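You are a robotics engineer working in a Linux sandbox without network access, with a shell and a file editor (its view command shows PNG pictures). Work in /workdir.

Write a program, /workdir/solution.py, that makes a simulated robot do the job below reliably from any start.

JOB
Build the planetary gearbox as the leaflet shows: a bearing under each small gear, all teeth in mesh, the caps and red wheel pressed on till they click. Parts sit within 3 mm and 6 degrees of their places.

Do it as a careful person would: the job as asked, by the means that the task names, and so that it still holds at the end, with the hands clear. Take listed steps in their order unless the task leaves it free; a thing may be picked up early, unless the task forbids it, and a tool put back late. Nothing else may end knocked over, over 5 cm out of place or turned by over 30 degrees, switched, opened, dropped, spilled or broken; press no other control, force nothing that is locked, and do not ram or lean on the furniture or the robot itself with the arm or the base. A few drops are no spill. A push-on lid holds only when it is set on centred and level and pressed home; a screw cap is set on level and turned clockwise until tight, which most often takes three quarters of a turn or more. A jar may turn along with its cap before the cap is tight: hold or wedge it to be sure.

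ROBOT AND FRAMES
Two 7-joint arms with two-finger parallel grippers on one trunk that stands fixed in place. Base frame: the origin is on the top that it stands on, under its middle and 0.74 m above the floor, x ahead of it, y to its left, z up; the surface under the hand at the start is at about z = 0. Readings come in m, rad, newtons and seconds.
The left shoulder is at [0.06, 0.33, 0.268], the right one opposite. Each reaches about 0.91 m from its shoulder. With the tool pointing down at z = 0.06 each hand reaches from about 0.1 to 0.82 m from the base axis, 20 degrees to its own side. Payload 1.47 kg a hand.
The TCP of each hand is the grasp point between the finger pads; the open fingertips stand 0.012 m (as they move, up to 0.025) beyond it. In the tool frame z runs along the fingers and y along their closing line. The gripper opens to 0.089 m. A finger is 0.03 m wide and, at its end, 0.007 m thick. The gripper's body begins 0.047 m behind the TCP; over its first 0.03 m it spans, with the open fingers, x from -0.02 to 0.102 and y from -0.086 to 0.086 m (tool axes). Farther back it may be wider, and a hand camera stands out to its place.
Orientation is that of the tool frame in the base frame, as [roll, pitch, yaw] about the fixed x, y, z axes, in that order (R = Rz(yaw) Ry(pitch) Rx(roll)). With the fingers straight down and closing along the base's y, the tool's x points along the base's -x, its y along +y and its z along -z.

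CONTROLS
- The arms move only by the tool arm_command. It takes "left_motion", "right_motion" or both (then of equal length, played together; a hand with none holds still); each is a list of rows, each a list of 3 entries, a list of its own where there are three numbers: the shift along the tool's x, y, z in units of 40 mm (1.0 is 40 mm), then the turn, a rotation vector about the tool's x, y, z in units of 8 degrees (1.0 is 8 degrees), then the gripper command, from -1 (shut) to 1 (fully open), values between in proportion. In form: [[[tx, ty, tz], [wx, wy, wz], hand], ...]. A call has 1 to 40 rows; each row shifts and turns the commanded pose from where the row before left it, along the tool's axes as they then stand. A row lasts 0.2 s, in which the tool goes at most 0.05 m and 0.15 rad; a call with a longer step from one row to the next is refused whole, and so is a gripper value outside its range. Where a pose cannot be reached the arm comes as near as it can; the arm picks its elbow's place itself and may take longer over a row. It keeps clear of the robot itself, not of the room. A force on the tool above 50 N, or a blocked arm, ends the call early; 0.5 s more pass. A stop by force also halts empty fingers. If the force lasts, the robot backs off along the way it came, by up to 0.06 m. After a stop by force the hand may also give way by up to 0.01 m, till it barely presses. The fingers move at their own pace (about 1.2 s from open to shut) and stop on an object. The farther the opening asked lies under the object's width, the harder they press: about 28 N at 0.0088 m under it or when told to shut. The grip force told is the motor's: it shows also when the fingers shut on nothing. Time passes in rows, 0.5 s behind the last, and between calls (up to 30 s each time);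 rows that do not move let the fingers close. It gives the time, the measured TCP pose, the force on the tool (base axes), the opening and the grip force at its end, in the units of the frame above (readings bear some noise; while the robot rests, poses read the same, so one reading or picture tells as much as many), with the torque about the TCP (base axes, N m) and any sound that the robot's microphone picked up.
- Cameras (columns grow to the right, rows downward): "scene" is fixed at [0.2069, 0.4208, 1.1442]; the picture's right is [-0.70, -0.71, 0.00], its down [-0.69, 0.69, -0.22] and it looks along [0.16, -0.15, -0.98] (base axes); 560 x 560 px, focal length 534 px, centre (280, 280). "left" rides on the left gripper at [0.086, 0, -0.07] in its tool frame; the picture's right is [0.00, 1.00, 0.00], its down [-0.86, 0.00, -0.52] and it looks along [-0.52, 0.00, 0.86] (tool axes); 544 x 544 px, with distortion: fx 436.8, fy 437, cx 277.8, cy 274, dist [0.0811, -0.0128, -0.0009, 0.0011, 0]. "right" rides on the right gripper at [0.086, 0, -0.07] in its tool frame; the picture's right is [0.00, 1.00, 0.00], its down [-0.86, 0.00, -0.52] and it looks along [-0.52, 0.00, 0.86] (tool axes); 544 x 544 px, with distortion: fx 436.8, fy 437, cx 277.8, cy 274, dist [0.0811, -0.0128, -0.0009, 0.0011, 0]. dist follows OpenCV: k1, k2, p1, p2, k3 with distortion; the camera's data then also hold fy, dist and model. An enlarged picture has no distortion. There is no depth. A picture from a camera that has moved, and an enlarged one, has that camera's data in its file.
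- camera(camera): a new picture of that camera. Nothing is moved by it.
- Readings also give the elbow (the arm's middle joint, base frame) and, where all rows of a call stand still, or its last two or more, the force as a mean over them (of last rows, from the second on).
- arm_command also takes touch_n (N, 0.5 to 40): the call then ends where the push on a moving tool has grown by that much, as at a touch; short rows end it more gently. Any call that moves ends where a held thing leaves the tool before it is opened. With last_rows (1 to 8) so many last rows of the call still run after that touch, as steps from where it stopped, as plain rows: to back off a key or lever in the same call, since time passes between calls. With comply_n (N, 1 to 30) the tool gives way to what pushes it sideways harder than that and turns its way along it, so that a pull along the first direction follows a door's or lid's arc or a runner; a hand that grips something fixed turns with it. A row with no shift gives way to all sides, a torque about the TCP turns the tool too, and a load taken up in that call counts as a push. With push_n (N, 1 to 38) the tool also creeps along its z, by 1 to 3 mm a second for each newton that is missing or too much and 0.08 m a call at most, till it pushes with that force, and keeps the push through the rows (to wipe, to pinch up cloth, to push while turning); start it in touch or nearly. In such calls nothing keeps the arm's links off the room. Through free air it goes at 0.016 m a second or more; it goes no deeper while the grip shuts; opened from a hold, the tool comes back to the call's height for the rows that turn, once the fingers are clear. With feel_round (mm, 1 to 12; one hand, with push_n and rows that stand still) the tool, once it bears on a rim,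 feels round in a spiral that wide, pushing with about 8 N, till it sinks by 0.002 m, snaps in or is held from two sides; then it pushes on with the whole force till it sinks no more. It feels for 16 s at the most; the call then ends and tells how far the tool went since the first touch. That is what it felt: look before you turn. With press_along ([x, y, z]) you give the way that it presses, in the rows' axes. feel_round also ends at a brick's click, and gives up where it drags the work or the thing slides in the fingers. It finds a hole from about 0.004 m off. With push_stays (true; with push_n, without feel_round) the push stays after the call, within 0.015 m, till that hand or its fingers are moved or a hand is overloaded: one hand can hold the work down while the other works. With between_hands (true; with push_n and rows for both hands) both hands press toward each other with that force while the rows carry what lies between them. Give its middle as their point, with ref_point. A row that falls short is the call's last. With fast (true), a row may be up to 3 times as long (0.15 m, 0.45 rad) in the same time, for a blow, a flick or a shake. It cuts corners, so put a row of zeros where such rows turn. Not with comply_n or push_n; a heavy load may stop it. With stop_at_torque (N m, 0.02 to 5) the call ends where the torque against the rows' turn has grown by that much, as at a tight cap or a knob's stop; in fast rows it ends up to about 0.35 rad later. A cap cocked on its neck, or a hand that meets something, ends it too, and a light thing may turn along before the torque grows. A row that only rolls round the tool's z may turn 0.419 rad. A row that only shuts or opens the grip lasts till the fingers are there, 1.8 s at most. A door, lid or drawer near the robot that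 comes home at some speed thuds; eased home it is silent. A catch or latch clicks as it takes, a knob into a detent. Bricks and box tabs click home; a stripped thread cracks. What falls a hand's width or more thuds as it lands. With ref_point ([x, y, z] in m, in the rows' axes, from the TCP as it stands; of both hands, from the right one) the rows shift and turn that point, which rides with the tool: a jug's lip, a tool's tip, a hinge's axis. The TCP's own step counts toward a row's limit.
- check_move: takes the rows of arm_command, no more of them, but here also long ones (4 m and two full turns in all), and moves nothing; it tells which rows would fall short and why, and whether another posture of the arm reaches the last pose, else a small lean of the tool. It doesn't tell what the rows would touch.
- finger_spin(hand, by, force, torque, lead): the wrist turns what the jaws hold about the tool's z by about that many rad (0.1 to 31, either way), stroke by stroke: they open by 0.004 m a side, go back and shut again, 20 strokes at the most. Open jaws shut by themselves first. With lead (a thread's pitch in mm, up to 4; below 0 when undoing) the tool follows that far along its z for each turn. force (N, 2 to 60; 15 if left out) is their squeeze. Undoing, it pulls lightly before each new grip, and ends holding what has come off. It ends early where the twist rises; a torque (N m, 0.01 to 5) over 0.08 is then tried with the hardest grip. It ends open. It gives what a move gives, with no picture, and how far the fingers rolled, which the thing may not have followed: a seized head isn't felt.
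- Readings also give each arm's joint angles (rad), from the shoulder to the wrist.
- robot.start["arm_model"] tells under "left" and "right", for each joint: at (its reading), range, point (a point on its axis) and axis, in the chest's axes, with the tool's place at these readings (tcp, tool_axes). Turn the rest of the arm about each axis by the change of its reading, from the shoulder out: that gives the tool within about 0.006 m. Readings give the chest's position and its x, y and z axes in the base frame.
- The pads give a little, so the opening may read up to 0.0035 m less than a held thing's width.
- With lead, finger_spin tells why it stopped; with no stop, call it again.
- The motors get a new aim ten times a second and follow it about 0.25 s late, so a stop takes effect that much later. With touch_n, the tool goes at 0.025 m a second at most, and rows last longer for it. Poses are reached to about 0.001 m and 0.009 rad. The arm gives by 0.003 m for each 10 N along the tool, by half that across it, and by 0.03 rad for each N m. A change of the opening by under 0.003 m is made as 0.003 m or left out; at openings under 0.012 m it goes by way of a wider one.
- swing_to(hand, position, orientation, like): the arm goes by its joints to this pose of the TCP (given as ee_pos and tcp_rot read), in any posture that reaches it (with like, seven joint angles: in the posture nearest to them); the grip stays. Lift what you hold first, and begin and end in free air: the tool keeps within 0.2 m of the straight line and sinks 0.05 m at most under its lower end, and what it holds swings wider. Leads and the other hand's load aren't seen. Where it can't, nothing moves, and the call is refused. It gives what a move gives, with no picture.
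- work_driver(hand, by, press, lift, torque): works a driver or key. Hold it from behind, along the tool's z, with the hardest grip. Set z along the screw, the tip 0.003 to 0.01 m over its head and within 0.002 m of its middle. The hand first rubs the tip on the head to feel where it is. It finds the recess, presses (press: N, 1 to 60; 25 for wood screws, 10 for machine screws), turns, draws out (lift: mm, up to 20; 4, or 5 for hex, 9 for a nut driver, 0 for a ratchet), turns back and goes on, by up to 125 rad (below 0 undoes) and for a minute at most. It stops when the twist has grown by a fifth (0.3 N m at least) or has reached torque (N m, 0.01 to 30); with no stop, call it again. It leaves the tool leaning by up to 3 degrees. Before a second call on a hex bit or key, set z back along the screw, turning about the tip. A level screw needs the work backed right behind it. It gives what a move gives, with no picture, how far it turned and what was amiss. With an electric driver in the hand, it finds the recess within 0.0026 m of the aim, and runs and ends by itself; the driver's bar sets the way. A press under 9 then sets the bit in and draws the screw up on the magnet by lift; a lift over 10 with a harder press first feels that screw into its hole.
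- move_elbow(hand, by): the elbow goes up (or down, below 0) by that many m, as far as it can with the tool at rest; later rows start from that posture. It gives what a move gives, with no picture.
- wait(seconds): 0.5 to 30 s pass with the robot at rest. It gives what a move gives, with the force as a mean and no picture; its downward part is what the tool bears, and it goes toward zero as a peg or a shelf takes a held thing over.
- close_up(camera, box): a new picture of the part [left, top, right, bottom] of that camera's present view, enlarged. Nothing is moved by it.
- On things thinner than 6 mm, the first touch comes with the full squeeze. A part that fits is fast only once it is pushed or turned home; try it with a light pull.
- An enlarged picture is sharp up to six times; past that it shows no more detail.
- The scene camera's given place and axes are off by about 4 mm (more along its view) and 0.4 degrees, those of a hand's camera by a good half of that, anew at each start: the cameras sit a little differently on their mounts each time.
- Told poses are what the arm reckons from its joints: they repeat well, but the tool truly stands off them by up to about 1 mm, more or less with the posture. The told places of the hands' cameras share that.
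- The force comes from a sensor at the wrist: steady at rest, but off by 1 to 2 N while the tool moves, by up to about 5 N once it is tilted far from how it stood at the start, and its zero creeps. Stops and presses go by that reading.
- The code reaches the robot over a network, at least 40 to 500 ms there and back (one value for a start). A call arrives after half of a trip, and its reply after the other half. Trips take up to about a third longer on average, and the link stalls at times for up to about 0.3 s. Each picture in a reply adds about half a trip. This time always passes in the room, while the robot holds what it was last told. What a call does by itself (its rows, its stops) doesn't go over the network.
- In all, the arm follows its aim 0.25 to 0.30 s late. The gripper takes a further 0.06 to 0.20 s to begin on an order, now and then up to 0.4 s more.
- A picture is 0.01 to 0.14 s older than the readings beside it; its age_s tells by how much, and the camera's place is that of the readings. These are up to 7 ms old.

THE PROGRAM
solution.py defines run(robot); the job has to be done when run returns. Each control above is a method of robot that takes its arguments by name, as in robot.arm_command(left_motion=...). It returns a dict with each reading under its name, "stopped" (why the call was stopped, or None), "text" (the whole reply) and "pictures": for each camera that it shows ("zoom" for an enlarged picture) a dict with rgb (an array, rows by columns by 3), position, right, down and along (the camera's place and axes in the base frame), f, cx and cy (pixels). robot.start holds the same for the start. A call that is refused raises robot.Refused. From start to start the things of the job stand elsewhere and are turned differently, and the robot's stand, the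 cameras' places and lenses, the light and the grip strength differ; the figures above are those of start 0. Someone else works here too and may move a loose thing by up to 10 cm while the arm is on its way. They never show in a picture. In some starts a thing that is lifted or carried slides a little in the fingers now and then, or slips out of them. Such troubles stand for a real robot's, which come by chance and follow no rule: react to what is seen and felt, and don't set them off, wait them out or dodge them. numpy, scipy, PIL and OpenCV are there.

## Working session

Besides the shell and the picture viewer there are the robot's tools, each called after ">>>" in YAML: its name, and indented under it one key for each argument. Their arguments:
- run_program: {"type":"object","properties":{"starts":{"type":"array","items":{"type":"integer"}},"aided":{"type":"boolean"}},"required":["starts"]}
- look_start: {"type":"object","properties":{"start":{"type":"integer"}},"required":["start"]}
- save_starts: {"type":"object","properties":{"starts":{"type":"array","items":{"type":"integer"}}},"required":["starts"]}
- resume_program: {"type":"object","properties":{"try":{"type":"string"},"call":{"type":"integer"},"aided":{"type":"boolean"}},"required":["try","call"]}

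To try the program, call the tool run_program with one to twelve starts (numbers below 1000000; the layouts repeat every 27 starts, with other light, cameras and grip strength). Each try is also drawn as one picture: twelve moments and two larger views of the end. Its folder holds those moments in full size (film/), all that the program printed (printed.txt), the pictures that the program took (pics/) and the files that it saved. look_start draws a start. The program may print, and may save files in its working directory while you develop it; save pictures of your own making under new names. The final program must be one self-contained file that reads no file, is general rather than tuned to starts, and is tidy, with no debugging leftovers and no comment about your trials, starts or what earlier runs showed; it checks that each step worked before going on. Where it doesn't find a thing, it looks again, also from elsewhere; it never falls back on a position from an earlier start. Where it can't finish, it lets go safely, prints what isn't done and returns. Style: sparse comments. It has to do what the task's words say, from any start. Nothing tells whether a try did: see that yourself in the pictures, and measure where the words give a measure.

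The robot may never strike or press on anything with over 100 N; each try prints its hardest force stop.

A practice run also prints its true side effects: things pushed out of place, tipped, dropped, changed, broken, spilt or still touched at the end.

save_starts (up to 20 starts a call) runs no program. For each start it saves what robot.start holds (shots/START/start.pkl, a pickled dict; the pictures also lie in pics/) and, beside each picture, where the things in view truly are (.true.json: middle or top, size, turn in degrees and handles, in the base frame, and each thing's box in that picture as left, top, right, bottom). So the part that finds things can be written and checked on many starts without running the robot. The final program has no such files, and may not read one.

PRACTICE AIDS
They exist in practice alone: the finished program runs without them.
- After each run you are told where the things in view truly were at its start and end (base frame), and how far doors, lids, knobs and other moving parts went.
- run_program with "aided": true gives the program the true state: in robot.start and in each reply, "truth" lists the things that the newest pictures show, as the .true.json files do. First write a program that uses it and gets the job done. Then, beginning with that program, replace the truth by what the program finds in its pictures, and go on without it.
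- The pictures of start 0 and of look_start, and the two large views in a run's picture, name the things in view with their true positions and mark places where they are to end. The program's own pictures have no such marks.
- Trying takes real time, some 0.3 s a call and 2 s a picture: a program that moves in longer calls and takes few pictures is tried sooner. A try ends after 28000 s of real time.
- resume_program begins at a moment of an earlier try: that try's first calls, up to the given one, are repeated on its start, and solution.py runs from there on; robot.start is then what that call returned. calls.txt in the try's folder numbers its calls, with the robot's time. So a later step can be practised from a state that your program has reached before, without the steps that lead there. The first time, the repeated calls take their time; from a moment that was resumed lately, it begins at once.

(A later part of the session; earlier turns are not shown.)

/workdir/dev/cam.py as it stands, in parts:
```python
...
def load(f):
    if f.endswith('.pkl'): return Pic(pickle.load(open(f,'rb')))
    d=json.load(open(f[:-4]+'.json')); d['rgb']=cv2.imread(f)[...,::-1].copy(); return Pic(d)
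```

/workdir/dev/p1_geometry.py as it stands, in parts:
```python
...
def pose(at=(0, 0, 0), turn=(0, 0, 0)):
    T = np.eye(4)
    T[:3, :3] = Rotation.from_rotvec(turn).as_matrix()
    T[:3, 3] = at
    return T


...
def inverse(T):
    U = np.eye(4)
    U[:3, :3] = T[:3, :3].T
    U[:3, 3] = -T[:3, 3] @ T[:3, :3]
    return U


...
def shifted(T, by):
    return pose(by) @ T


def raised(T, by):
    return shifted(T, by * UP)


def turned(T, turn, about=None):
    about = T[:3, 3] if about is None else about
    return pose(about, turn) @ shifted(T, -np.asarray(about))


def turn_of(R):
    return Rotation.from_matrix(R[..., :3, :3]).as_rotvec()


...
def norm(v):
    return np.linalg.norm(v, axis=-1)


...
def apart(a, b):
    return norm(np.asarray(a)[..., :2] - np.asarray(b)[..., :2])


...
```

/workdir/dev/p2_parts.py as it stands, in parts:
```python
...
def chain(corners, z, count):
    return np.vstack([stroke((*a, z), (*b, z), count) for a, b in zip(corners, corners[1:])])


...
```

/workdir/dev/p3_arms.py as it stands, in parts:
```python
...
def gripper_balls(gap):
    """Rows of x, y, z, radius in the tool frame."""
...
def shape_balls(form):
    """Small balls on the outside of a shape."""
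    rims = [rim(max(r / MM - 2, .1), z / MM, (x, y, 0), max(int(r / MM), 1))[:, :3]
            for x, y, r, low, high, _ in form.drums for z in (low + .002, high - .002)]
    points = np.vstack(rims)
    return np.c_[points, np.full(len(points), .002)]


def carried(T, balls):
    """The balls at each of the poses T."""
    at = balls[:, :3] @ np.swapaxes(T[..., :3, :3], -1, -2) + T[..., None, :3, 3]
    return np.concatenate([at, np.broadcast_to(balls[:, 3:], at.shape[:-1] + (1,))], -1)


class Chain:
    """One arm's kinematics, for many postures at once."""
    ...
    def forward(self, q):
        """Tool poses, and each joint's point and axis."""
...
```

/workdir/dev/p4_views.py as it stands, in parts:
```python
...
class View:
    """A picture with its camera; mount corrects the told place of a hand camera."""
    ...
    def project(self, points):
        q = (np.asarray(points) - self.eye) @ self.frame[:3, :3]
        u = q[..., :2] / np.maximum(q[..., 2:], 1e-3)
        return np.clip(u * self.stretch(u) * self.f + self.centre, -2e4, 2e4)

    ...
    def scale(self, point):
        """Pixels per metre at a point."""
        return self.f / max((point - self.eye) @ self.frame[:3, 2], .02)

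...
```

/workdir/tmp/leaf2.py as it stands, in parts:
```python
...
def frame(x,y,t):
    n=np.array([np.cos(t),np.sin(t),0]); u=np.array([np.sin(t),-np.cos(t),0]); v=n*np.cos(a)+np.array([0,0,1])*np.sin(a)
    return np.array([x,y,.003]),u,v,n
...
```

```bash
cd /workdir; cat dev/p3_arms.py dev/p4_views.py
```

```text
# ---------------------------------------------------------------- the robot's shape and reach

WIDE_OPEN = .0889
DOWN = pose(turn=(0, np.pi, 0))
MAST = np.array([drum(50, 0, 40), drum(42, 40, 85)] + [drum(34, 80, 105, (x, 0)) for x in span(.056, .028)])
POLE = np.array([[-.01 - .25 * h, 0, .1 + h, .026] for h in np.arange(0, .72, .03)] + [[-.17, 0, .88, .13]])


def tip_reach(gap):
    """How far the fingertips stand beyond the TCP."""
    return np.sqrt(.055 ** 2 - (gap / 2 - .009) ** 2) - .0297


def tool_at(tips, yaw, pitch=0., gap=0.):
    """The tool's pose with its fingertips' middle at tips and its camera side toward yaw."""
    return pose(tips, yaw * UP) @ pose(turn=(np.pi, 0, 0)) @ pose(turn=(0, pitch, 0)) @ pose(-tip_reach(gap) * UP)


def finger_boxes(gap):
    tip, y = tip_reach(gap), gap / 2
    return np.array([[(-.016, y, tip - .06), (.016, y + .015, tip)], [(-.016, -y - .015, tip - .06), (.016, -y, tip)]])


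def gripper_balls(gap):
    """Rows of x, y, z, radius in the tool frame."""
    tip, y = tip_reach(gap), gap / 2
    across = span(.012, .004)
    finger = [(x, y + .0035, tip - h, .0036) for x in across for h in (.0036, .008)]
    finger += [(x, y + .007, tip - h, .0074) for x in span(.009, .0045) for h in np.arange(.015, .05, .007)]
    knuckle = np.array([0, .061 + .36 * (gap - .02), -.045 - .36 * (gap - .02), .011])
    finger += list(np.linspace((0, y + .01, tip - .05, .014), knuckle - (0, .008, 0, 0), 5))
    body = [(0, y, z, r) for y in (.012, .03) for z, r in ((-.073, .031), (-.1, .034), (-.135, .038))]
    half = np.array(finger + body)
    rest = [(.093, 0, -.084, .023), (.068, 0, -.105, .011), (.05, 0, -.117, .011), (-.042, 0, -.094, .022),
            (-.042, 0, -.112, .022), (0, 0, -.175, .05)]
    return np.vstack([half, half * [1, -1, 1, 1], rest])


def shape_balls(form):
    """Small balls on the outside of a shape."""
    rims = [rim(max(r / MM - 2, .1), z / MM, (x, y, 0), max(int(r / MM), 1))[:, :3]
            for x, y, r, low, high, _ in form.drums for z in (low + .002, high - .002)]
    points = np.vstack(rims)
    return np.c_[points, np.full(len(points), .002)]


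def carried(T, balls):
    """The balls at each of the poses T."""
    at = balls[:, :3] @ np.swapaxes(T[..., :3, :3], -1, -2) + T[..., None, :3, 3]
    return np.concatenate([at, np.broadcast_to(balls[:, 3:], at.shape[:-1] + (1,))], -1)


class Chain:
    """One arm's kinematics, for many postures at once."""

    def __init__(self, start, hand):
        model = start['arm_model'][hand]
        chest = pose(start['chest position'])
        chest[:3, :3] = np.transpose(start['chest axes'])
        self.zero, self.limits = np.array(model['at']), np.array(model['range'])
        self.points, self.axes = apply(chest, model['point']), unit(np.array(model['axis']) @ chest[:3, :3].T)
        self.tool = chest @ pose(model['tcp'], turn_of(np.transpose(model['tool_axes'])))
        self.signs = np.where(np.arange(7) % 2, 1, np.sign(self.axes[0, 2]))
        self.shoulder = self.points[0]

    def forward(self, q):
        """Tool poses, and each joint's point and axis."""
        T = np.tile(np.eye(4), (len(q), 1, 1))
        points, axes = [], []
        for point, axis, angle in zip(self.points, self.axes, (q - self.zero).T):
            points.append(T[:, :3, :3] @ point + T[:, :3, 3])
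            axes.append(T[:, :3, :3] @ axis)
            joint = np.tile(np.eye(4), (len(q), 1, 1))
            joint[:, :3, :3] = Rotation.from_rotvec(angle[:, None] * axis).as_matrix()
            joint[:, :3, 3] = point - joint[:, :3, :3] @ point
            T = T @ joint
        return T @ self.tool, np.stack(points, 1), np.stack(axes, 1)

    def solve(self, tools):
        """Elbow-up postures for the tool poses, and which of them are comfortably within range."""
        tools = np.asarray(tools)
        out = tools[:, :3, 3] - .247 * tools[:, :3, 2] - self.shoulder
        azimuth = np.arctan2(out[:, 1], out[:, 0])
        q = np.tile([0, 0, 0, 2.1, 0, 1.2, 0], (len(tools), 1))
        q[:, 0], q[:, 6] = azimuth, wrap(azimuth - np.arctan2(tools[:, 1, 0], tools[:, 0, 0]))
        q *= self.signs
        for _ in range(18):
            T, points, axes = self.forward(q)
            error = np.c_[tools[:, :3, 3] - T[:, :3, 3], turn_of(tools[:, :3, :3] @ np.swapaxes(T[:, :3, :3], 1, 2))]
            J = np.concatenate([np.cross(axes, T[:, None, :3, 3] - points), axes], -1)
            J[:, 2] = 0
            step = (J @ np.linalg.solve(np.swapaxes(J, 1, 2) @ J + 2e-5 * np.eye(6), error[..., None]))[..., 0]
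            q += step / np.maximum(abs(step).max(1, keepdims=True) / .4, 1)
        q[:, 6] = wrap(q[:, 6])
        room = np.minimum(q - self.limits[:, 0], self.limits[:, 1] - q)
        fine = (norm(error) < 3e-4) & (room > [.1, .1, 0, .015, .1, .1, .2]).all(1) & (q[:, 3] > .62) & (q[:, 5] > .25)
        return q, fine

    def balls(self, q):
        """Balls that cover the links from the shoulder to the wrist."""
        _, p, a = self.forward(q)
        foot = lambda point, i: p[:, i] + a[:, i] * ((point - p[:, i]) * a[:, i]).sum(-1, keepdims=True)
        corners = [p[:, 1], p[:, 2], p[:, 3], foot(p[:, 3], 4), p[:, 5], foot(p[:, 5], 6), p[:, 6]]
        links = ((0, 1, 5, .075), (1, 2, 1, .085), (2, 3, 1, .07), (3, 4, 7, .06), (4, 5, 2, .055), (5, 6, 2, .047))
        return np.stack([np.c_[corners[i] + s * (corners[j] - corners[i]), np.full(len(q), r)]
                         for i, j, n, r in links for s in np.arange(1, n + 1) / n], 1)

    def column(self):
        return np.array([drum(66, 0, 14, self.shoulder), drum(53, 0, 200, self.shoulder), drum(75, 170, 330, self.shoulder),
                         drum(26, 0, 55, self.shoulder - (.085, 0, 0))])


def gap_to_drums(balls, drums):
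    """For each pose, the least distance of its balls to the drums."""
    r = apart(balls[..., None, :], drums)
    side = np.maximum(r - drums[:, 2], np.where(drums[:, 5] > 0, drums[:, 5] - r, -1))
    rise = np.maximum(balls[..., 2:3] - drums[:, 4], drums[:, 3] - balls[..., 2:3])
    distance = np.hypot(side.clip(0), rise.clip(0)) + np.maximum(side, rise).clip(None, 0)
    return (distance.min(-1) - balls[..., 3]).min(-1)


def gap_to_balls(balls, others):
    return (norm(balls[..., None, :3] - others[:, :3]) - others[:, 3] - balls[..., 3:]).min((-1, -2))


def gap_to_things(balls, things):
    least = np.full(len(balls), 1.)
    for thing in things:
        reach = np.hypot(thing.shape.radius, thing.shape.height / 2) + .03
        near = norm(balls[..., :3] - thing.middle) - balls[..., 3] < reach
        poses, which = near.any(1), near.any(0)
        if poses.any():
            local = balls[poses][:, which]
            local = np.concatenate([apply(inverse(thing.pose), local[..., :3]), local[..., 3:]], -1)
            least[poses] = np.minimum(least[poses], gap_to_drums(local, thing.shape.drums))
    return least


LEAFLET_LEAN = 60 * DEG


class Room:
    """What stands fixed. The leaflet's frame has x toward the wall behind it and y to its left."""

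    def __init__(self, leaflet, chains):
        self.leaflet, self.chains = leaflet, chains
        self.drums = np.vstack([MAST] + [c.column() for c in chains.values()])

    def local(self, points):
        return apply(inverse(self.leaflet), points)

    def gap_to_leaflet(self, points):
        x, y, z = np.moveaxis(self.local(points), -1, 0)
        out = np.stack([abs(y) - .215, z * np.cos(LEAFLET_LEAN) - x * np.sin(LEAFLET_LEAN) - .004, z - .265, x - .21], -1)
        return norm(out.clip(0)) + out.max(-1).clip(None, 0)

    def gap(self, hand, links, gripper):
        balls = np.concatenate([links, gripper], 1)
        x, y, _ = np.moveaxis(self.local(balls[..., :3]), -1, 0)
        fixed = np.minimum(self.gap_to_leaflet(balls[..., :3]), .27 - .12 * abs(y) - x) - balls[..., 3]
        others = np.vstack([MAST] + [c.column() for h, c in self.chains.items() if h != hand])
        return np.min([fixed.min(1), gap_to_drums(links, others), gap_to_drums(gripper, self.drums),
                       gap_to_balls(balls, POLE), (links[..., 2] - links[..., 3]).min(1)], 0)

    def on_table(self, points):
        x, y, _ = np.moveaxis(self.local(points), -1, 0)
        return (x > -.62) & (x < .2) & (abs(y) < .72)

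    def in_sight(self, eye, points, balls):
        """Which points no leaflet, column, mast or link (balls) hides from the eye."""
        balls = np.vstack([balls, POLE])
        way = eye - points
        share = np.clip(((balls[:, :3] - points[:, None]) * way[:, None]).sum(-1) / (way * way).sum(-1)[:, None], 0, 1)
        free = (norm(points[:, None] + share[..., None] * way[:, None] - balls[:, :3]) > balls[:, 3]).all(1)
        steps = np.minimum(np.arange(0, .28, .02)[:, None, None] / way[:, 2:], 1)
        free &= (self.gap_to_leaflet(points + steps * way) > .006).all(0)
        return free & ~behind_drums(points + MM * UP, eye, self.drums)


# ---------------------------------------------------------------- pictures

class View:
    """A picture with its camera; mount corrects the told place of a hand camera."""

    def __init__(self, picture, mount=np.eye(4)):
        told = pose(picture['position'])
        told[:3, :3] = Rotation.from_matrix(np.transpose([picture[k] for k in ('right', 'down', 'along')])).as_matrix()
        self.told, self.frame = told, told @ mount
        self.rgb = np.ascontiguousarray(picture['rgb'])
        self.f = picture['f']
        self.centre = np.array([picture['cx'], picture['cy']]) - .5
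        self.bend = picture['dist'][:2] if picture.get('dist') is not None else (0, 0)
        self.size = np.array(self.rgb.shape[1::-1])

    @property
    def eye(self):
        return self.frame[:3, 3]

    def stretch(self, u):
        r2 = np.minimum((u * u).sum(-1, keepdims=True), 2)
        return 1 + r2 * (self.bend[0] + r2 * self.bend[1])

    def project(self, points):
        q = (np.asarray(points) - self.eye) @ self.frame[:3, :3]
        u = q[..., :2] / np.maximum(q[..., 2:], 1e-3)
        return np.clip(u * self.stretch(u) * self.f + self.centre, -2e4, 2e4)

    def drop(self, pixels, z=0.):
        """Where the pixels' rays meet the level z."""
        u = v = (np.asarray(pixels, float) - self.centre) / self.f
        for _ in range(5):
            v = u / self.stretch(v)
        ray = np.concatenate([v, np.ones_like(v[..., :1])], -1) @ self.frame[:3, :3].T
        return self.eye + ray * (z - self.eye[2]) / np.minimum(ray[..., 2:], -1e-3)

    def inside(self, pixels, margin=0):
        return np.all((pixels >= margin) & (pixels <= self.size - 1 - margin), -1)

    def scale(self, point):
        """Pixels per metre at a point."""
        return self.f / max((point - self.eye) @ self.frame[:3, 2], .02)

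    def lookup(self, image, pixels):
        i = np.clip(np.rint(pixels).astype(int), 0, self.size - 1)
        return image[i[..., 1], i[..., 0]]

    def tones(self, blur):
        return cv2.GaussianBlur(np.sqrt(self.rgb.astype(np.float32) + 4), (0, 0), blur)


def behind_drums(points, eye, drums, slack=.25 * MM):
    """Which points the drums hide from the eye (all in the drums' frame)."""
    ray = unit(eye - points)[:, None]
    start = points[:, None, :2] - drums[:, :2]
    rise = np.where(abs(ray[..., 2]) < 1e-6, 1e-6, ray[..., 2])
    ends = np.stack([(drums[:, 3] + slack - points[:, 2:]) / rise, (drums[:, 4] - slack - points[:, 2:]) / rise])
    near, far = np.maximum(ends.min(0), 0), np.minimum(ends.max(0), norm(eye - points)[:, None])
    way = ray[..., :2]
    closest = np.clip(-(start * way).sum(-1) / np.maximum((way * way).sum(-1), 1e-9), near, far)
    least = norm(start + closest[..., None] * way)
    most = np.maximum(norm(start + near[..., None] * way), norm(start + far[..., None] * way))
    return ((far > near) & (least < drums[:, 2] - slack) & (most > drums[:, 5] + slack)).any(1)


def behind_boxes(points, eye, boxes):
    way = (eye - points)[:, None]
    way = np.where(abs(way) < 1e-9, 1e-9, way)
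    ends = np.stack([(boxes[:, 0] - points[:, None]) / way, (boxes[:, 1] - points[:, None]) / way])
    return (np.maximum(ends.min(0).max(-1), 0) < np.minimum(ends.max(0).min(-1), 1)).any(1)


def hidden(points, eye, screens):
    """screens: pairs of a pose and the drums or boxes that stand there."""
    out = np.zeros(len(points), bool)
    for T, solids in screens:
        test = behind_drums if solids.ndim == 2 else behind_boxes
        out |= test(apply(inverse(T), points), apply(inverse(T), eye), solids)
    return out


def visible_edges(view, form, T, screens):
    eye = apply(inverse(T), view.eye)
    edges = [form.edges]
    for x, y, r, low, high, _ in form.sides:
        away = apart(eye, (x, y))
        if away > 1.5 * r:
            for sign in (-1, 1):
                foot = (x, y, 0) + r * heading(np.arctan2(eye[1] - y, eye[0] - x) + sign * np.arccos(r / away))
                count = int(np.clip((high - low) / (1.5 * MM), 3, 20))
                edges.append(stroke((foot + low * UP) / MM, (foot + high * UP) / MM, count))
    edges = np.vstack(edges)
    points = apply(T, edges[:, :3])
    seen = view.inside(view.project(points), 4) & ~hidden(points, view.eye, [(T, form.drums), *screens])
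    return edges[seen]


def edge_pixels(view, edges, T):
    """Where the edges fall in the picture, and their normals there."""
    at = view.project(apply(T, edges[:, :3]))
    along = unit(view.project(apply(T, edges[:, :3] + 1e-4 * edges[:, 3:])) - at)
    return at, along[:, ::-1] * [-1, 1]


class Fit:
    """Lays a shape's edges on those of a picture.

    spread: how far the pose may be off, as shifts along and turns about the columns of axes.
    """

    def __init__(self, view, form, guess, spread, screens=(), axes=np.eye(3), pivot=None):
        self.view, self.form, self.guess, self.screens, self.axes = view, form, guess, screens, axes
        self.spread = np.array(spread, float)
        self.pivot = apply(guess, form.height / 2 * UP) if pivot is None else pivot
        self.scale = view.scale(self.pivot)
        self.tones = view.tones(.8)
        self.noise = max(np.median(norm(np.diff(self.tones, axis=1))), .012)

    def pose(self, change):
        return shifted(turned(self.guess, self.axes @ change[3:], self.pivot), self.axes @ change[:3])

    def slopes(self, edges, change):
        at, normal = edge_pixels(self.view, edges, self.pose(change))
        moved = [self.view.project(apply(self.pose(change + d), edges[:, :3])) for d in 1e-5 * np.eye(6)]
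        return at, normal, (np.stack(moved, -1) - at[..., None]) / 1e-5

    def search(self, shifts, turns, step, keep):
        """The best few of a grid of shifts and turns."""
        blur = max(.5 * step * self.scale, 1.)
        tones = self.view.tones(blur)
        gx, gy = (cv2.Sobel(tones, cv2.CV_32F, *d) * blur / 8 for d in ((1, 0), (0, 1)))
        tensor = np.stack([(gx * gx).sum(-1), 2 * (gx * gy).sum(-1), (gy * gy).sum(-1)], -1)
        found = []
        for turn in turns:
            change = np.r_[0, 0, 0, turn]
            edges = visible_edges(self.view, self.form, self.pose(change), self.screens)
            if len(edges) < 12:
                continue
            at, n, slope = self.slopes(edges[np.random.default_rng(0).permutation(len(edges))[:260]], change)
            t = self.view.lookup(tensor, at + np.einsum('pij,sj->spi', slope[..., :3], shifts))
            across = (t * np.c_[n[:, 0] ** 2, n[:, 0] * n[:, 1], n[:, 1] ** 2]).sum(-1)
            total = t[..., 0] + t[..., 2]
            score = ((2 * across - total).clip(0) / (total + 1e-9) * np.sqrt(total) / (np.sqrt(total) + .25)).mean(1)
            found += [(score[i], np.r_[shifts[i], turn]) for i in np.argsort(-score)[:30]]
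        best = []
        for _, change in sorted(found, key=lambda f: -f[0]):
            reach = np.r_[1, 1, 1, [self.form.radius] * 3]
            if len(best) < keep and all(norm((change - other) * reach) > 1.9 * step for other in best):
                best.append(change)
        return best

    def nearest_edges(self, at, normal, width):
        """For each point the offset of the likeliest edge along its normal, and a weight."""
        offsets = span(max(2.5 * width, 4), .5)
        where = (at[:, None] + offsets[:, None] * normal[:, None]).astype(np.float32)
        profile = cv2.remap(self.tones, where[..., 0], where[..., 1], cv2.INTER_CUBIC, borderMode=cv2.BORDER_REPLICATE)
        g = norm(profile[:, 2:] - profile[:, :-2])
        before, mid, after = g[:, :-2], g[:, 1:-1], g[:, 2:]
        place = offsets[2:-2] + .25 * (after - before) / np.maximum(2 * mid - before - after, 1e-6)
        worth = np.where((mid >= before) & (mid > after), mid ** 2 / (mid ** 2 + (3.5 * self.noise) ** 2), 0)
        worth = worth * np.exp(-.5 * (place / width) ** 2)
        rows, best = np.arange(len(at)), worth.argmax(1)
        return np.clip(place[rows, best], -3 * width, 3 * width), worth[rows, best]

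    def refine(self, change, width):
        """The nearest good pose, with the share of its edges that the picture bears out."""
        for i, w in enumerate(np.r_[np.geomspace(max(width * self.scale, 1.3), 1.3, 9), 1.3, 1.3, 1.3]):
            if i % 4 == 0:
                edges = visible_edges(self.view, self.form, self.pose(change), self.screens)
                if len(edges) < 12:
                    return 0., change
            at, normal, slope = self.slopes(edges, change)
            offset, weight = self.nearest_edges(at, normal, w)
            J = np.einsum('pij,pi->pj', slope, normal)
            trust = weight * min(1., 60 / len(edges)) / (.6 * w) ** 2
            stiffness = np.diag(self.spread ** -2.)
            change = change + np.linalg.solve((J.T * trust) @ J + stiffness, (J.T * trust) @ offset - stiffness @ change)
        return weight.mean(), change

    def solve(self, reach=(0, 0, 0), turns=((0, 0, 0),), step=.6 * MM, keep=3):
        starts = self.search(grid(*(span(r, step) for r in reach)), turns, step, keep)
        tries = [self.refine(change, .5 * step) for change in starts]
        quality, change = max(tries, key=lambda t: t[0], default=(0., np.zeros(6)))
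        return self.pose(change), quality


def yaws(half, step):
    return span(half, step)[:, None] * UP
```

```bash
cd /workdir; cat dev/p5_finding.py; cat dev/mont.py; cat dev/x1.py | head -120
```

```text
# ---------------------------------------------------------------- finding things in wide pictures

# The leaflet's figures: across and up the sheet (mm), and how dark and how red each is.
FIGURES = [(-148, 213, 1.2, 0), (-49, 209, .55, 0), (51, 209, .5, 0), (150, 211, .7, -.3),
           (-147, 127, .7, .45), (-48, 119, .45, .1), (51, 119, .4, .05), (150, 117, .4, .1),
           (-150, 34, .45, .25), (-23, 45, .9, .25), (127, 43, .9, .3)]


def log_colours(rgb, blur):
    """Per pixel: red over green, blue over green, and brightness, all as logarithms."""
    logs = np.log(cv2.GaussianBlur(rgb.astype(np.float32), (0, 0), blur) + 6)
    return np.stack([logs[..., 0] - logs[..., 1], logs[..., 2] - logs[..., 1], logs.max(-1)], -1)


def leaflet_marks():
    """Points on the leaflet: each figure's middle and the bare paper left and right of it."""
    sheet = np.array([[(u + side, v) for side in (0, -46, 46)] for u, v, _, _ in FIGURES]) * MM
    across, up = np.moveaxis(sheet, -1, 0)
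    return np.stack([up * np.cos(LEAFLET_LEAN), -across, .003 + up * np.sin(LEAFLET_LEAN)], -1)


def find_leaflet(views):
    """The leaflet's pose and how many figures bear it out."""
    marks, looks = leaflet_marks(), np.array(FIGURES)[:, 2:]
    layers = []
    for view in views:
        scale = view.f / norm(view.eye - (.5, 0, .1))
        blurred = [cv2.GaussianBlur(view.rgb.astype(np.float32), (0, 0), r * scale) + 6 for r in (.009, .003)]
        layers.append([np.log(np.stack([b[..., 0], b[..., 1], b[..., 2]], -1)) for b in blurred])

    def score(places, yaw):
        points = apply(flat(0, 0, 0, yaw), marks) + np.c_[places, np.zeros(len(places))][:, None, None]
        total = np.zeros((len(places), len(FIGURES)))
        for view, (soft, sharp) in zip(views, layers):
            pixels = view.project(points)
            figure, paper = view.lookup(soft, pixels[:, :, 0]), view.lookup(sharp, pixels[:, :, 1:])
            ink = paper.mean(2) - figure
            dark, red = ink[..., 1], ink[..., 1] - ink[..., 0]
            misfit = ((np.log(dark.clip(.02) / looks[:, 0]) / .5) ** 2 + ((red - looks[:, 1]) / .17) ** 2
                      + ((paper[:, :, 0, 1] - paper[:, :, 1, 1]) / .25) ** 2
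                      + ((paper[..., 0] - paper[..., 2]).max(2) - .35).clip(0) ** 2 / .1 ** 2)
            total += np.exp(-.5 * misfit) * view.inside(pixels).all(-1)
        return np.sqrt(total).sum(1)

    def best(xs, ys, turns):
        places = grid(xs, ys)
        scores = np.array([score(places, yaw) for yaw in turns])
        i, j = np.unravel_index(scores.argmax(), scores.shape)
        return scores[i, j], *places[j], turns[i]

    rough = sorted((best(np.arange(.2, .8, .0125), span(.5, .0125), [yaw]) for yaw in span(120, 4) * DEG), reverse=True)
    support, x, y, yaw = max(best(x + span(.015, .003), y + span(.015, .003), yaw + span(4, 1) * DEG)
                             for _, x, y, yaw in rough[:6])
    return flat(x, y, 0, yaw), support


def wood_colour(colours):
    red, blue, _ = colours.T
    woody = (red > .08) & (red < .45) & (blue < -.22) & (blue > -.6)
    return np.median(colours[woody], 0) if woody.sum() > 300 else None


def colour_masks(colours):
    """colours: as from log_colours, less those of the table's wood."""
    red, blue, light = np.moveaxis(colours, -1, 0)
    plain = (red > -.4) & (red < -.07) & (blue > .17) & (blue < .6)
    return {
        'wood': (abs(red) < .13) & (blue < .14) & (blue > -.2) & (light > -.8),
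        'blue': (red < -.42) & (blue > .55),
        'yellow': (red < .22) & (red > -.3) & (blue < -.55),
        'orange': (red > .16) & (blue < -.1 - .1 * red) & (blue > -1.1 - red),
        'green': (red < -.5) & (blue < .36),
        'red': (red > .25) & (blue > -.1 - .1 * red) & (light > -1.2),
        'black': (light < -.9) & (abs(red) < .35) & (blue > -.2) & (blue < .5),
        'grey': plain & (light < -.3) & (light > -1.4),
        'white': plain & (light > -.3),
    }


SILHOUETTES = {
    'bearing': [drum(9.3, 6.5, 7)],
    'sun': [drum(18.5, 0, 14), drum(11.5, 14, 25), drum(6, 25, 50)],
    'planet': [drum(18.5, 0, 14), drum(11.5, 14, 25)],
    'ring': [drum(6, 0, 16, .06 * heading(a)) for a in np.arange(72) * 5 * DEG],
    'cover': [*SHAPES['cover'].drums[1:]] + [drum(5, 0, 8, .036 * heading(a)) for a in np.arange(36) * 10 * DEG],
    'base': SHAPES['base'].drums[8:],
}


def silhouette(view, kind, T):
    mask = np.zeros(view.rgb.shape[:2], np.uint8)
    circle = heading(np.arange(12) * 30 * DEG)
    for x, y, r, low, high, _ in SILHOUETTES.get(kind, SHAPES[kind].drums):
        corners = view.project(apply(T, np.vstack([(x, y, z) + r * circle for z in (low, high)])))
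        cv2.fillConvexPoly(mask, cv2.convexHull(np.rint(corners * 4).astype(np.int32)), 1, shift=2)
    return mask


def centroid(mask):
    m = cv2.moments(mask, True)
    return np.array([m['m10'], m['m01']]) / max(m['m00'], 1)


def match_blob(view, blob, kind, T):
    """Slides a thing over the table till its silhouette covers the blob; gives the overlap and the pose."""
    level = apply(T, SHAPES[kind].height / 2 * UP)
    goal = view.drop(centroid(blob), level[2])
    T = shifted(T, goal - level)
    drawn = silhouette(view, kind, T)
    if not .4 < drawn.sum() / blob.sum() < 2.5:
        return 0., T
    T = shifted(T, goal - view.drop(centroid(drawn), level[2]))
    drawn = silhouette(view, kind, T)
    return (drawn & blob).sum() / (drawn | blob).sum(), T


def resting_poses(kind):
    """The ways in which a thing may stand on the table."""
    if kind in ('base', 'cover'):
        return [flat(0, 0, .008 * (kind == 'cover'), yaw) for yaw in np.arange(0, 90, 6) * DEG]
    return [flat(0, 0, RACK_HEIGHT * (kind == 'bearing'))]


def spot_things(view, masks, clear):
    """The things that show whole within the clear part of a picture."""
    found = []
    border = cv2.dilate((~clear).astype(np.uint8), np.ones((3, 3), np.uint8), borderValue=1) > 0
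    for colour in {kind.colour for kind in KINDS.values()}:
        mask = masks[colour].astype(np.uint8)
        if colour in ('grey', 'white', 'black', 'orange'):
            mask = cv2.morphologyEx(mask, cv2.MORPH_OPEN, np.ones((3, 3), np.uint8))
        count, labels, stats, middles = cv2.connectedComponentsWithStats(mask & clear)
        for i in range(1, count):
            size = stats[i, cv2.CC_STAT_AREA] / view.scale(view.drop(middles[i])) ** 2
            if stats[i, cv2.CC_STAT_AREA] < 14 or size < (.002 if colour in ('grey', 'white', 'orange') else 6e-5):
                continue
            blob = (labels == i).astype(np.uint8)
            if colour not in ('white', 'orange'):
                cv2.drawContours(blob, cv2.findContours(blob, cv2.RETR_EXTERNAL, cv2.CHAIN_APPROX_SIMPLE)[0], -1, 1, -1)
            outline = cv2.morphologyEx(blob, cv2.MORPH_GRADIENT, np.ones((3, 3), np.uint8)) > 0
            if border[outline].mean() > (.15 if size > .002 else .02):
                continue
            overlap, T, kind = max(((*match_blob(view, blob, kind, T), kind) for kind in KINDS
                                    if KINDS[kind].colour == colour for T in resting_poses(kind)), key=lambda m: m[0])
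            if overlap > {'cover': .5, 'bearing': .5, 'ring': .55, 'base': .72}.get(kind, .6):
                found.append(Thing(kind, T, 1 / view.scale(T[:3, 3]) / overlap ** 2))
    return found
import sys,pickle,cv2,numpy as np
def load(f):
    if f.endswith('.pkl'): return pickle.load(open(f,'rb'))['rgb'][...,::-1]
    return cv2.imread(f)
cols=int(sys.argv[1]); size=int(sys.argv[2]); fs=sys.argv[3:]
ims=[cv2.resize(load(f),(size,size),interpolation=cv2.INTER_AREA).copy() for f in fs]
for im,f in zip(ims,fs): cv2.putText(im,f.split('/')[-1][:-4],(3,14),0,.45,(255,255,255),1)
while len(ims)%cols: ims.append(ims[0]*0)
cv2.imwrite('/workdir/tmp/a.png',np.vstack([np.hstack(ims[i:i+cols]) for i in range(0,len(ims),cols)]))
class Kin:
    def __init__(s,start,h):
        m=start['arm_model'][h]; s.at=np.array(m['at']); s.rng=np.array(m['range'])
        A=np.array(start['chest axes']).T; c=np.array(start['chest position'])
        s.pt=np.array(m['point'])@A.T+c; s.ax=np.array(m['axis'])@A.T; s.ax/=np.linalg.norm(s.ax,axis=1)[:,None]
        s.p=A@m['tcp']+c; s.R=A@np.array(m['tool_axes']).T; s.sg=np.array([-1,1,-1,1,-1,1,-1.]) if s.ax[0,2]<0 else np.ones(7)
    def fk(s,q):
        R=np.eye(3); t=np.zeros(3); P=[];A=[]
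        for i in range(7):
            P.append(R@s.pt[i]+t); A.append(R@s.ax[i])
            Q=Rot.from_rotvec(s.ax[i]*(q[i]-s.at[i])).as_matrix()
            t=t+R@(s.pt[i]-Q@s.pt[i]); R=R@Q
        return R@s.p+t,R@s.R,np.array(P),np.array(A)
    def ik(s,p,R):
        d=p-s.pt[0]; az=np.arctan2(d[1],d[0]); q7=(az-np.arctan2(R[1,0],R[0,0])+np.pi)%(2*np.pi)-np.pi
        q=np.array([az,0,0,2.,0,1.2,q7])*s.sg
        for i in range(60):
            p0,R0,P,A=s.fk(q); e=np.r_[p-p0,Rot.from_matrix(R@R0.T).as_rotvec()]
            J=np.vstack([np.cross(A,p0-P).T,A.T]); J[:,2]=0
            dq=J.T@np.linalg.solve(J@J.T+1e-4*np.eye(6),e); q+=dq/max(1,np.abs(dq).max()/.3)
        return q
def swing(x,h,p,R):
    q=Kin(x.r.start,h).ik(np.array(p,float),R)
    r=x.up(x.r.swing_to(hand=h,position=list(map(float,p)),orientation=Rot.from_matrix(R).as_euler('xyz').tolist(),like=q.tolist()))
    p1,R1=x.pose(h)
    print('swing',np.round(p,3),'err',((p1-p)*1e3).round(1),(Rot.from_matrix(R1@R.T).as_rotvec()*1e3).round(0),q.round(3),r[h+'_joint angles'],r['stopped'],r['clock'])
    print('   fk err',((Kin(x.r.start,h).fk(r[h+'_joint angles'])[0]-p1)*1e3).round(1))
    return r
```

```bash
cd /workdir; cat dev/x0.py; cat tmp/t_leaf.py; python -c "
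import json
for f in ['shots/0/pics']:
    import os; print(os.listdir(f))
"; ls shots/0; cat shots/0/pics/*scene.true.json | head -c 1500; ls runs/007_start16 runs/004_start16; cat runs/007_start16/calls.txt | head -20
```

```text
import numpy as np, pickle, cv2
from scipy.spatial.transform import Rotation as Rot
def Rz(a): return Rot.from_rotvec([0,0,a]).as_matrix()
def Ry(a): return Rot.from_rotvec([0,a,0]).as_matrix()
DOWN=np.diag([-1.,1,-1])
class X:
    def __init__(s,robot):
        s.r=robot; s.st=dict(robot.start); s.g={'left':1,'right':1}; s.n=0
    def up(s,r):
        s.st.update({k:v for k,v in r.items()}); return r
    def pose(s,h): return np.array(s.st[h+'_ee_pos']),Rot.from_euler('xyz',s.st[h+'_tcp_rot']).as_matrix()
    def rows(s,h,p,R,step=.04):
        p0,R0=s.pose(h); w=Rot.from_matrix(R0.T@R).as_rotvec()
        n=int(max(1,np.ceil(np.linalg.norm(p-p0)/step),np.ceil(np.linalg.norm(w)/.14)))
        return [[((R0@Rot.from_rotvec(w*i/n).as_matrix()).T@(p-p0)/n/.04).tolist(),(w/n/np.radians(8)).tolist(),s.g[h]] for i in range(n)]
    def go(s,h,p,R,step=.04,**k):
        p=np.array(p,float)
        r=s.up(s.r.arm_command(**{h+'_motion':s.rows(h,p,R,step)},**k))
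        p1,R1=s.pose(h)
        print(h,'go',p.round(4),'err mm',((p1-p)*1e3).round(1),'mrad',(Rot.from_matrix(R1@R.T).as_rotvec()*1e3).round(0),r['stopped'],r[h+'_joint angles'],r[h+'_wrist_force'],r['clock'])
        return r
    def grip(s,h,gap):
        s.g[h]=float(np.clip(gap/.0889*2-1,-1,1))
        r=s.up(s.r.arm_command(**{h+'_motion':[[[0,0,0],[0,0,0],s.g[h]]]}))
        print('grip',gap,r[h+'_finger_gap'],r[h+'_gripper_force'],r['stopped'],r['clock']); return r
    def zoom(s,h,P,half,name):
        p,R=s.pose(h)
        if h=='scene': raise
        c=p+R@[.0857,0,-.0711]; M=np.array([[0,1,0],[-.856,0,-.5168],[-.5168,0,.856]])@R.T
        q=M@(np.array(P)-c); u=q[:2]/q[2]; u=u*(1+.0811*(u@u))*437+[277.8,274]; hw=max(45,half/q[2]*437)
        b=np.clip([u[0]-hw,u[1]-hw,u[0]+hw,u[1]+hw],0,544)
        z=s.r.close_up(camera=h,box=[int(v) for v in b])['pictures']['zoom']
        z['tool']=(p,R); z['gap']=s.st[h+'_finger_gap']
        pickle.dump(z,open(name+'.pkl','wb')); return z
def things(r,name): return [t for t in r['truth'] if t['name']==name]
for f in ('p1_geometry','p2_parts','p3_arms','p4_views','p5_finding'): exec(open(f'dev/{f}.py').read())
import pickle,json,time
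leaf=pickle.load(open('dev/leaf.pkl','rb'))
for s in range(27):
    d=pickle.load(open(f'shots/{s}/start.pkl','rb')); t=time.time()
    L,sup=find_leaflet([View(p) for p in d['pictures'].values()])
    print(s,((L[:2,3]-leaf[s][:2])*1e3).round(0),round(wrap(yaw_of(L)-leaf[s][2])/DEG,1),round(sup,1),round(time.time()-t,1),end=' | ')
['000_scene.png', '000_left.json', '000_left.png', '000_scene.json', '000_scene.true.json', '000_right.true.json', '000_right.png', '000_left.true.json', '000_right.json']
pics
start.pkl
{"time_s": 0.0, "things": [{"name": "gearbox base", "centre": [0.341, 0.208, 0.03], "size": [0.15, 0.15, 0.06], "yaw": 139.0, "tilt": 0, "foot_top_z": [0.0, 0.06], "box": [265, 246, 338, 318]}, {"name": "ball bearing", "centre": [0.598, 0.351, 0.016], "size": [0.022, 0.022, 0.007], "yaw": -103.0, "tilt": 0, "foot_top_z": [0.012, 0.019], "box": [167, 240, 177, 251]}, {"name": "ball bearing", "centre": [0.589, 0.312, 0.016], "size": [0.022, 0.022, 0.007], "yaw": -103.0, "tilt": 0, "foot_top_z": [0.012, 0.019], "box": [183, 231, 193, 241]}, {"name": "ball bearing", "centre": [0.58, 0.273, 0.016], "size": [0.022, 0.022, 0.007], "yaw": -103.0, "tilt": 0, "foot_top_z": [0.012, 0.019], "box": [199, 222, 209, 232]}, {"name": "ball bearing", "centre": [0.572, 0.234, 0.016], "size": [0.022, 0.022, 0.007], "yaw": -103.0, "tilt": 0, "foot_top_z": [0.012, 0.019], "box": [214, 213, 224, 223]}, {"name": "sun gear", "centre": [0.556, 0.444, 0.025], "size": [0.041, 0.041, 0.05], "yaw": -54.0, "tilt": 0, "foot_top_z": [0.0, 0.05], "box": [147, 279, 163, 285]}, {"name": "planet gear", "centre": [0.812, 0.462, 0.013], "size": [0.041, 0.041, 0.025], "yaw": -166.0, "tilt": 0, "foot_top_z": [0.0, 0.025], "box": [62, 205, 82, 224]}, {"name": "planet gear", "centre": [0.734, 0.298, 0.013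], "size": [0.041, 0.041, 0.025], "yaw": -172.0, "tilt": 0, "foot_top_z": [0.0, 0.025], "box": [140, 180, 159, 199]}, {"name": "planet gear", "centre": [0.584, 0.506, 0.013], "size": [0.041, 0.041, 0.025], "yaw": -40.runs/004_start16:
bal0.pkl
bal1.pkl
bal2.pkl
base0.pkl
base1.pkl
base2.pkl
calls.txt
cov0.pkl
cov1.pkl
cov2.pkl
film
film.png
loc0.pkl
loc1.pkl
pics
pins0.pkl
pins1.pkl
pins2.pkl
pins3.pkl
pla0.pkl
pla1.pkl
pla2.pkl
post0.pkl
printed.txt
rin0.pkl
rin1.pkl
rin2.pkl
solution.py
spa0.pkl
spa1.pkl
sun0.pkl
sun1.pkl
sun2.pkl
whe0.pkl
whe1.pkl

runs/007_start16:
calls.txt
film
film.png
log.pkl
pics
printed.txt
solution.py
1 3.3 s swing_to
2 6.8 s swing_to
3 8.3 s swing_to
4 8.7 s close_up
5 9.3 s close_up
6 10.6 s arm_command
7 10.9 s close_up
8 12.2 s arm_command
9 12.6 s close_up
10 13.9 s arm_command
11 14.2 s close_up
12 15.4 s arm_command
13 15.7 s close_up
14 17.0 s arm_command
15 17.4 s close_up
16 18.6 s arm_command
17 19.0 s close_up
18 20.3 s arm_command
19 20.6 s close_up
20 22.0 s arm_command
```

View /workdir/start0/pics/000_scene.png

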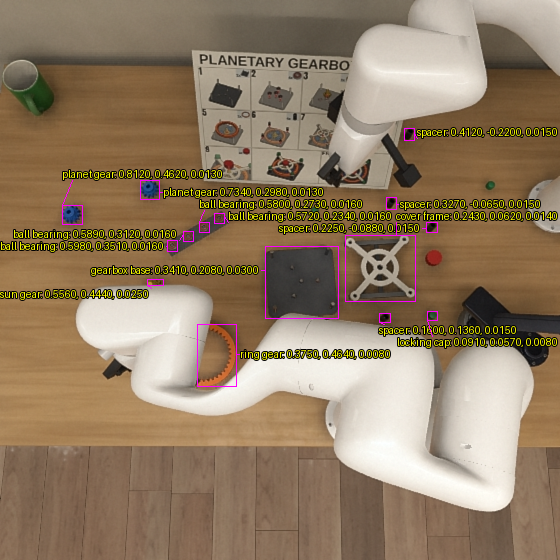

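```bash
cd /workdir; cat > dev/p6_control.py <<'EOF'


# ---------------------------------------------------------------- working one arm

class Arm:
    """aim and opening are what the arm was last told; load is the held thing in the tool frame."""

    def __init__(self, robot, hand):
        self.robot, self.hand, self.reply = robot, hand, robot.start
        self.chain = Chain(robot.start, hand)
        self.aim, self.opening, self.load = self.tool, WIDE_OPEN, None
        self.mount, self.calibrated, self.seats = np.eye(4), False, []
        self.view = self.take(robot.start['pictures'][hand])

    def read(self, name):
        return np.array(self.reply[f'{self.hand}_{name}'])

    @property
    def tool(self):
        return pose(self.read('ee_pos'), Rotation.from_euler('xyz', self.read('tcp_rot')).as_rotvec())

    @property
    def joints(self):
        return self.read('joint angles')

    @property
    def gap(self):
        return float(self.read('finger_gap'))

    @property
    def seat(self):
        """The camera's told place in the tool frame, averaged against the noise of the readings."""
        seats = np.array(self.seats)
        return pose(seats[:, :3, 3].mean(0), Rotation.from_matrix(seats[:, :3, :3]).mean().as_rotvec())

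    def tool_in(self, view):
        return view.told @ inverse(self.seat)

    def body(self, gap=None):
        """The balls of the gripper and of what it holds, in the tool frame."""
        balls = gripper_balls(self.gap if gap is None else gap)
        return balls if self.load is None else np.vstack([balls, carried(self.load.pose, shape_balls(self.load.shape))])

    def balls(self):
        return np.vstack([self.chain.balls(self.joints[None])[0], carried(self.tool, self.body())])

    def send(self, rows, **options):
        rows = [[list(map(float, shift / .04)), list(map(float, turn / (8 * DEG))), 2 * self.opening / WIDE_OPEN - 1]
                for shift, turn in rows]
        self.reply = self.robot.arm_command(**{f'{self.hand}_motion': rows}, **options)
        return self.reply['stopped'] is None

    def follow(self, poses, **options):
        """One row to each pose; False if something stopped the arm."""
        for i in range(0, len(poses), 40):
            path = [self.aim, *poses[i:i + 40]]
            steps = [inverse(a) @ b for a, b in zip(path, path[1:])]
            done = self.send([(T[:3, 3], turn_of(T)) for T in steps], **options)
            done = done and norm(self.tool[:3, 3] - path[-1][:3, 3]) < .012
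            self.aim = path[-1] if done else self.tool
            if not done:
                return False
        return True

    def slide(self, goal, step=.02, **options):
        return self.follow(line(self.aim, goal, step), **options)

    def rise(self, by, step=.015):
        return self.slide(raised(self.aim, by), step)

    def open(self, opening):
        self.opening = float(np.clip(opening, 0, WIDE_OPEN))
        self.send([(np.zeros(3), np.zeros(3))])

    def swing(self, q):
        goal = self.chain.forward(q[None])[0][0]
        self.reply = self.robot.swing_to(hand=self.hand, position=goal[:3, 3].tolist(), like=q.tolist(),
                                         orientation=Rotation.from_matrix(goal[:3, :3]).as_euler('xyz').tolist())
        done = norm(self.tool[:3, 3] - goal[:3, 3]) < .005
        self.aim = goal if done else self.tool
        return done

    def take(self, picture):
        view = View(picture, self.mount)
        self.seats.append(inverse(self.tool) @ view.told)
        return view

    def look(self):
        self.view = self.take(self.robot.camera(camera=self.hand)['pictures'][self.hand])
        return self.view

    def zoom(self, point, half):
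        """An enlarged picture of what lies within half of the point."""
        self.view.told = self.aim @ self.seat
        self.view.frame = self.view.told @ self.mount
        side = int(np.clip(2.2 * half * self.view.scale(point), 92, self.view.size[0] - 1))
        corner = np.clip(self.view.project(point) - side / 2, 0, self.view.size - side).astype(int)
        return self.take(self.robot.close_up(camera=self.hand, box=[*corner.tolist(), *(corner + side).tolist()])['pictures']['zoom'])


def line(start, goal, step):
    """Poses on the straight way to the goal, at most step apart."""
    shift, turn = goal[:3, 3] - start[:3, 3], turn_of(goal @ inverse(start))
    count = int(np.ceil(max(norm(shift) / step, norm(turn) / min(.12, 30 * step), 1)))
    return [shifted(turned(start, turn * s), shift * s) for s in np.arange(1, count + 1) / count]
EOF
python - <<'EOF'
import pickle,numpy as np
z=pickle.load(open('/workdir/runs/004_start16/sun0.pkl','rb'))
print({k:v for k,v in z.items() if k!='rgb'})
d=pickle.load(open('/workdir/shots/0/start.pkl','rb'))
print({k:v for k,v in d['pictures']['left'].items() if k!='rgb'})
print(d.keys())
print(d['arm_model']['left'])
l=pickle.load(open('/workdir/runs/007_start16/log.pkl','rb')); print(type(l),len(l)); print(l[0] if not isinstance(l,dict) else l.keys())
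EOF
```

```text
{'position': array([0.3668, 0.4438, 0.1974]), 'right': array([4.0e-04, 1.0e+00, 1.3e-03]), 'down': array([ 0.8559, -0.001 ,  0.5172]), 'along': array([ 0.5172,  0.0009, -0.8559]), 'f': 1493.4, 'cx': 276.5, 'cy': 397.1, 'age_s': 0.031, 'tool': (array([0.4524, 0.4435, 0.1263]), array([[-9.99998732e-01,  1.59265090e-03, -2.53654331e-06],
       [ 1.59265292e-03,  9.99997463e-01, -1.59265090e-03],
       [ 0.00000000e+00, -1.59265292e-03, -9.99998732e-01]])), 'gap': 0.0889}
{'position': array([0.3227, 0.4947, 0.3354]), 'right': array([-2.5e-03,  1.0e+00,  3.0e-04]), 'down': array([0.8565, 0.002 , 0.5161]), 'along': array([ 0.5161,  0.0016, -0.8565]), 'f': 436.8, 'cx': 277.8, 'cy': 274.0, 'fy': 437.0, 'dist': array([ 0.0811, -0.0128, -0.0009,  0.0011,  0.    ]), 'model': 'radial', 'age_s': 0.032}
dict_keys(['stopped', 'text', 'clock', 'left_ee_pos', 'left_tcp_rot', 'left_wrist_force', 'left_wrist_torque', 'left_finger_gap', 'left_gripper_force', 'left_joint angles', 'left_elbow', 'right_ee_pos', 'right_tcp_rot', 'right_wrist_force', 'right_wrist_torque', 'right_finger_gap', 'right_gripper_force', 'right_joint angles', 'right_elbow', 'chest position', 'chest axes', 'pictures', 'arm_model'])
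{'at': [-0.97564, -0.34872, 0.47194, 2.24694, 0.1665, 1.21196, 2.55481], 'range': [[-3.05433, 3.05433], [-2.02458, 2.05949], [-3.05433, 3.05433], [-0.05236, 3.15905], [-3.05433, 3.05433], [-1.65806, 3.10669], [-3.05433, 3.05433]], 'point': [[0.06, 0.33, 0.0], [0.06, 0.33, 0.0], [0.0039, 0.2471, 0.2754], [0.0483, 0.2701, 0.2914], [0.3447, 0.452, 0.2428], [0.3447, 0.452, 0.2428], [0.408, 0.4941, 0.1458]], 'axis': [[0.0, 0.0, -1.0], [-0.828, 0.5607, 0.0], [0.1916, 0.2829, -0.9398], [-0.4979, 0.8532, 0.1553], [-0.7796, -0.5188, 0.3507], [-0.5539, 0.8326, 0.0002], [-0.0002, -0.0004, 1.0]], 'slides': [False, False, False, False, False, False, False], 'tcp': [0.4081, 0.4941, -0.0039], 'tool_axes': [[-1.0, -0.0003, -0.0002], [-0.0003, 1.0, 0.0004], [0.0002, 0.0004, -1.0]]}
<class 'list'> 22
{'position': array([ 0.3433, -0.0374,  0.1611]), 'right': array([-9.079e-01, -4.193e-01, -6.000e-04]), 'down': array([-0.3582,  0.7749,  0.5208]), 'along': array([-0.2179,  0.4731, -0.8537]), 'f': 1194.5, 'cx': 271.6, 'cy': 120.6, 'age_s': 0.037, 'rgb': array([[[ 61,  58,  56],
        [ 61,  58,  55],
        [ 60,  57,  56],
        ...,
        [113, 111, 110],
        [113, 111, 110],
        [113, 111, 110]],

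       [[ 59,  58,  55],
        [ 60,  58,  55],
        [ 60,  58,  55],
        ...,
        [112, 111, 109],
        [113, 112, 110],
        [113, 111, 110]],

       [[ 58,  55,  53],
        [ 59,  56,  54],
        [ 59,  57,  55],
        ...,
        [112, 110, 110],
        [114, 112, 111],
        [114, 112, 111]],

       ...,

       [[221, 184, 144],
        [223, 185, 146],
        [223, 185, 147],
        ...,
        [226, 183, 136],
        [227, 184, 137],
        [227, 183, 136]],

       [[222, 186, 146],
        [223, 185, 146],
        [222, 184, 145],
        ...,
        [226, 182, 135],
        [227, 183, 136],
        [227, 183, 136]],

       [[223, 187, 148],
        [222, 185, 145],
        [222, 184, 145],
        ...,
        [228, 184, 137],
        [229, 185, 138],
        [227, 185, 137]]], shape=(544, 544, 3), dtype=uint8), 'tool': (array([0.3072, 0.0399, 0.0901]), array([[ 4.19403385e-01, -9.07797440e-01, -2.14666267e-03],
       [-9.07780150e-01, -4.19408681e-01,  5.61759134e-03],
       [-5.99996400e-03, -4.07339067e-04, -9.99981917e-01]])), 'cmd': array([0.307, 0.04 , 0.09 ]), 'tag': '0', 'R': array([[ 0.41614684, -0.90929743,  0.        ],
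       [-0.90929743, -0.41614684,  0.        ],
       [ 0.        ,  0.        , -1.        ]])}
```

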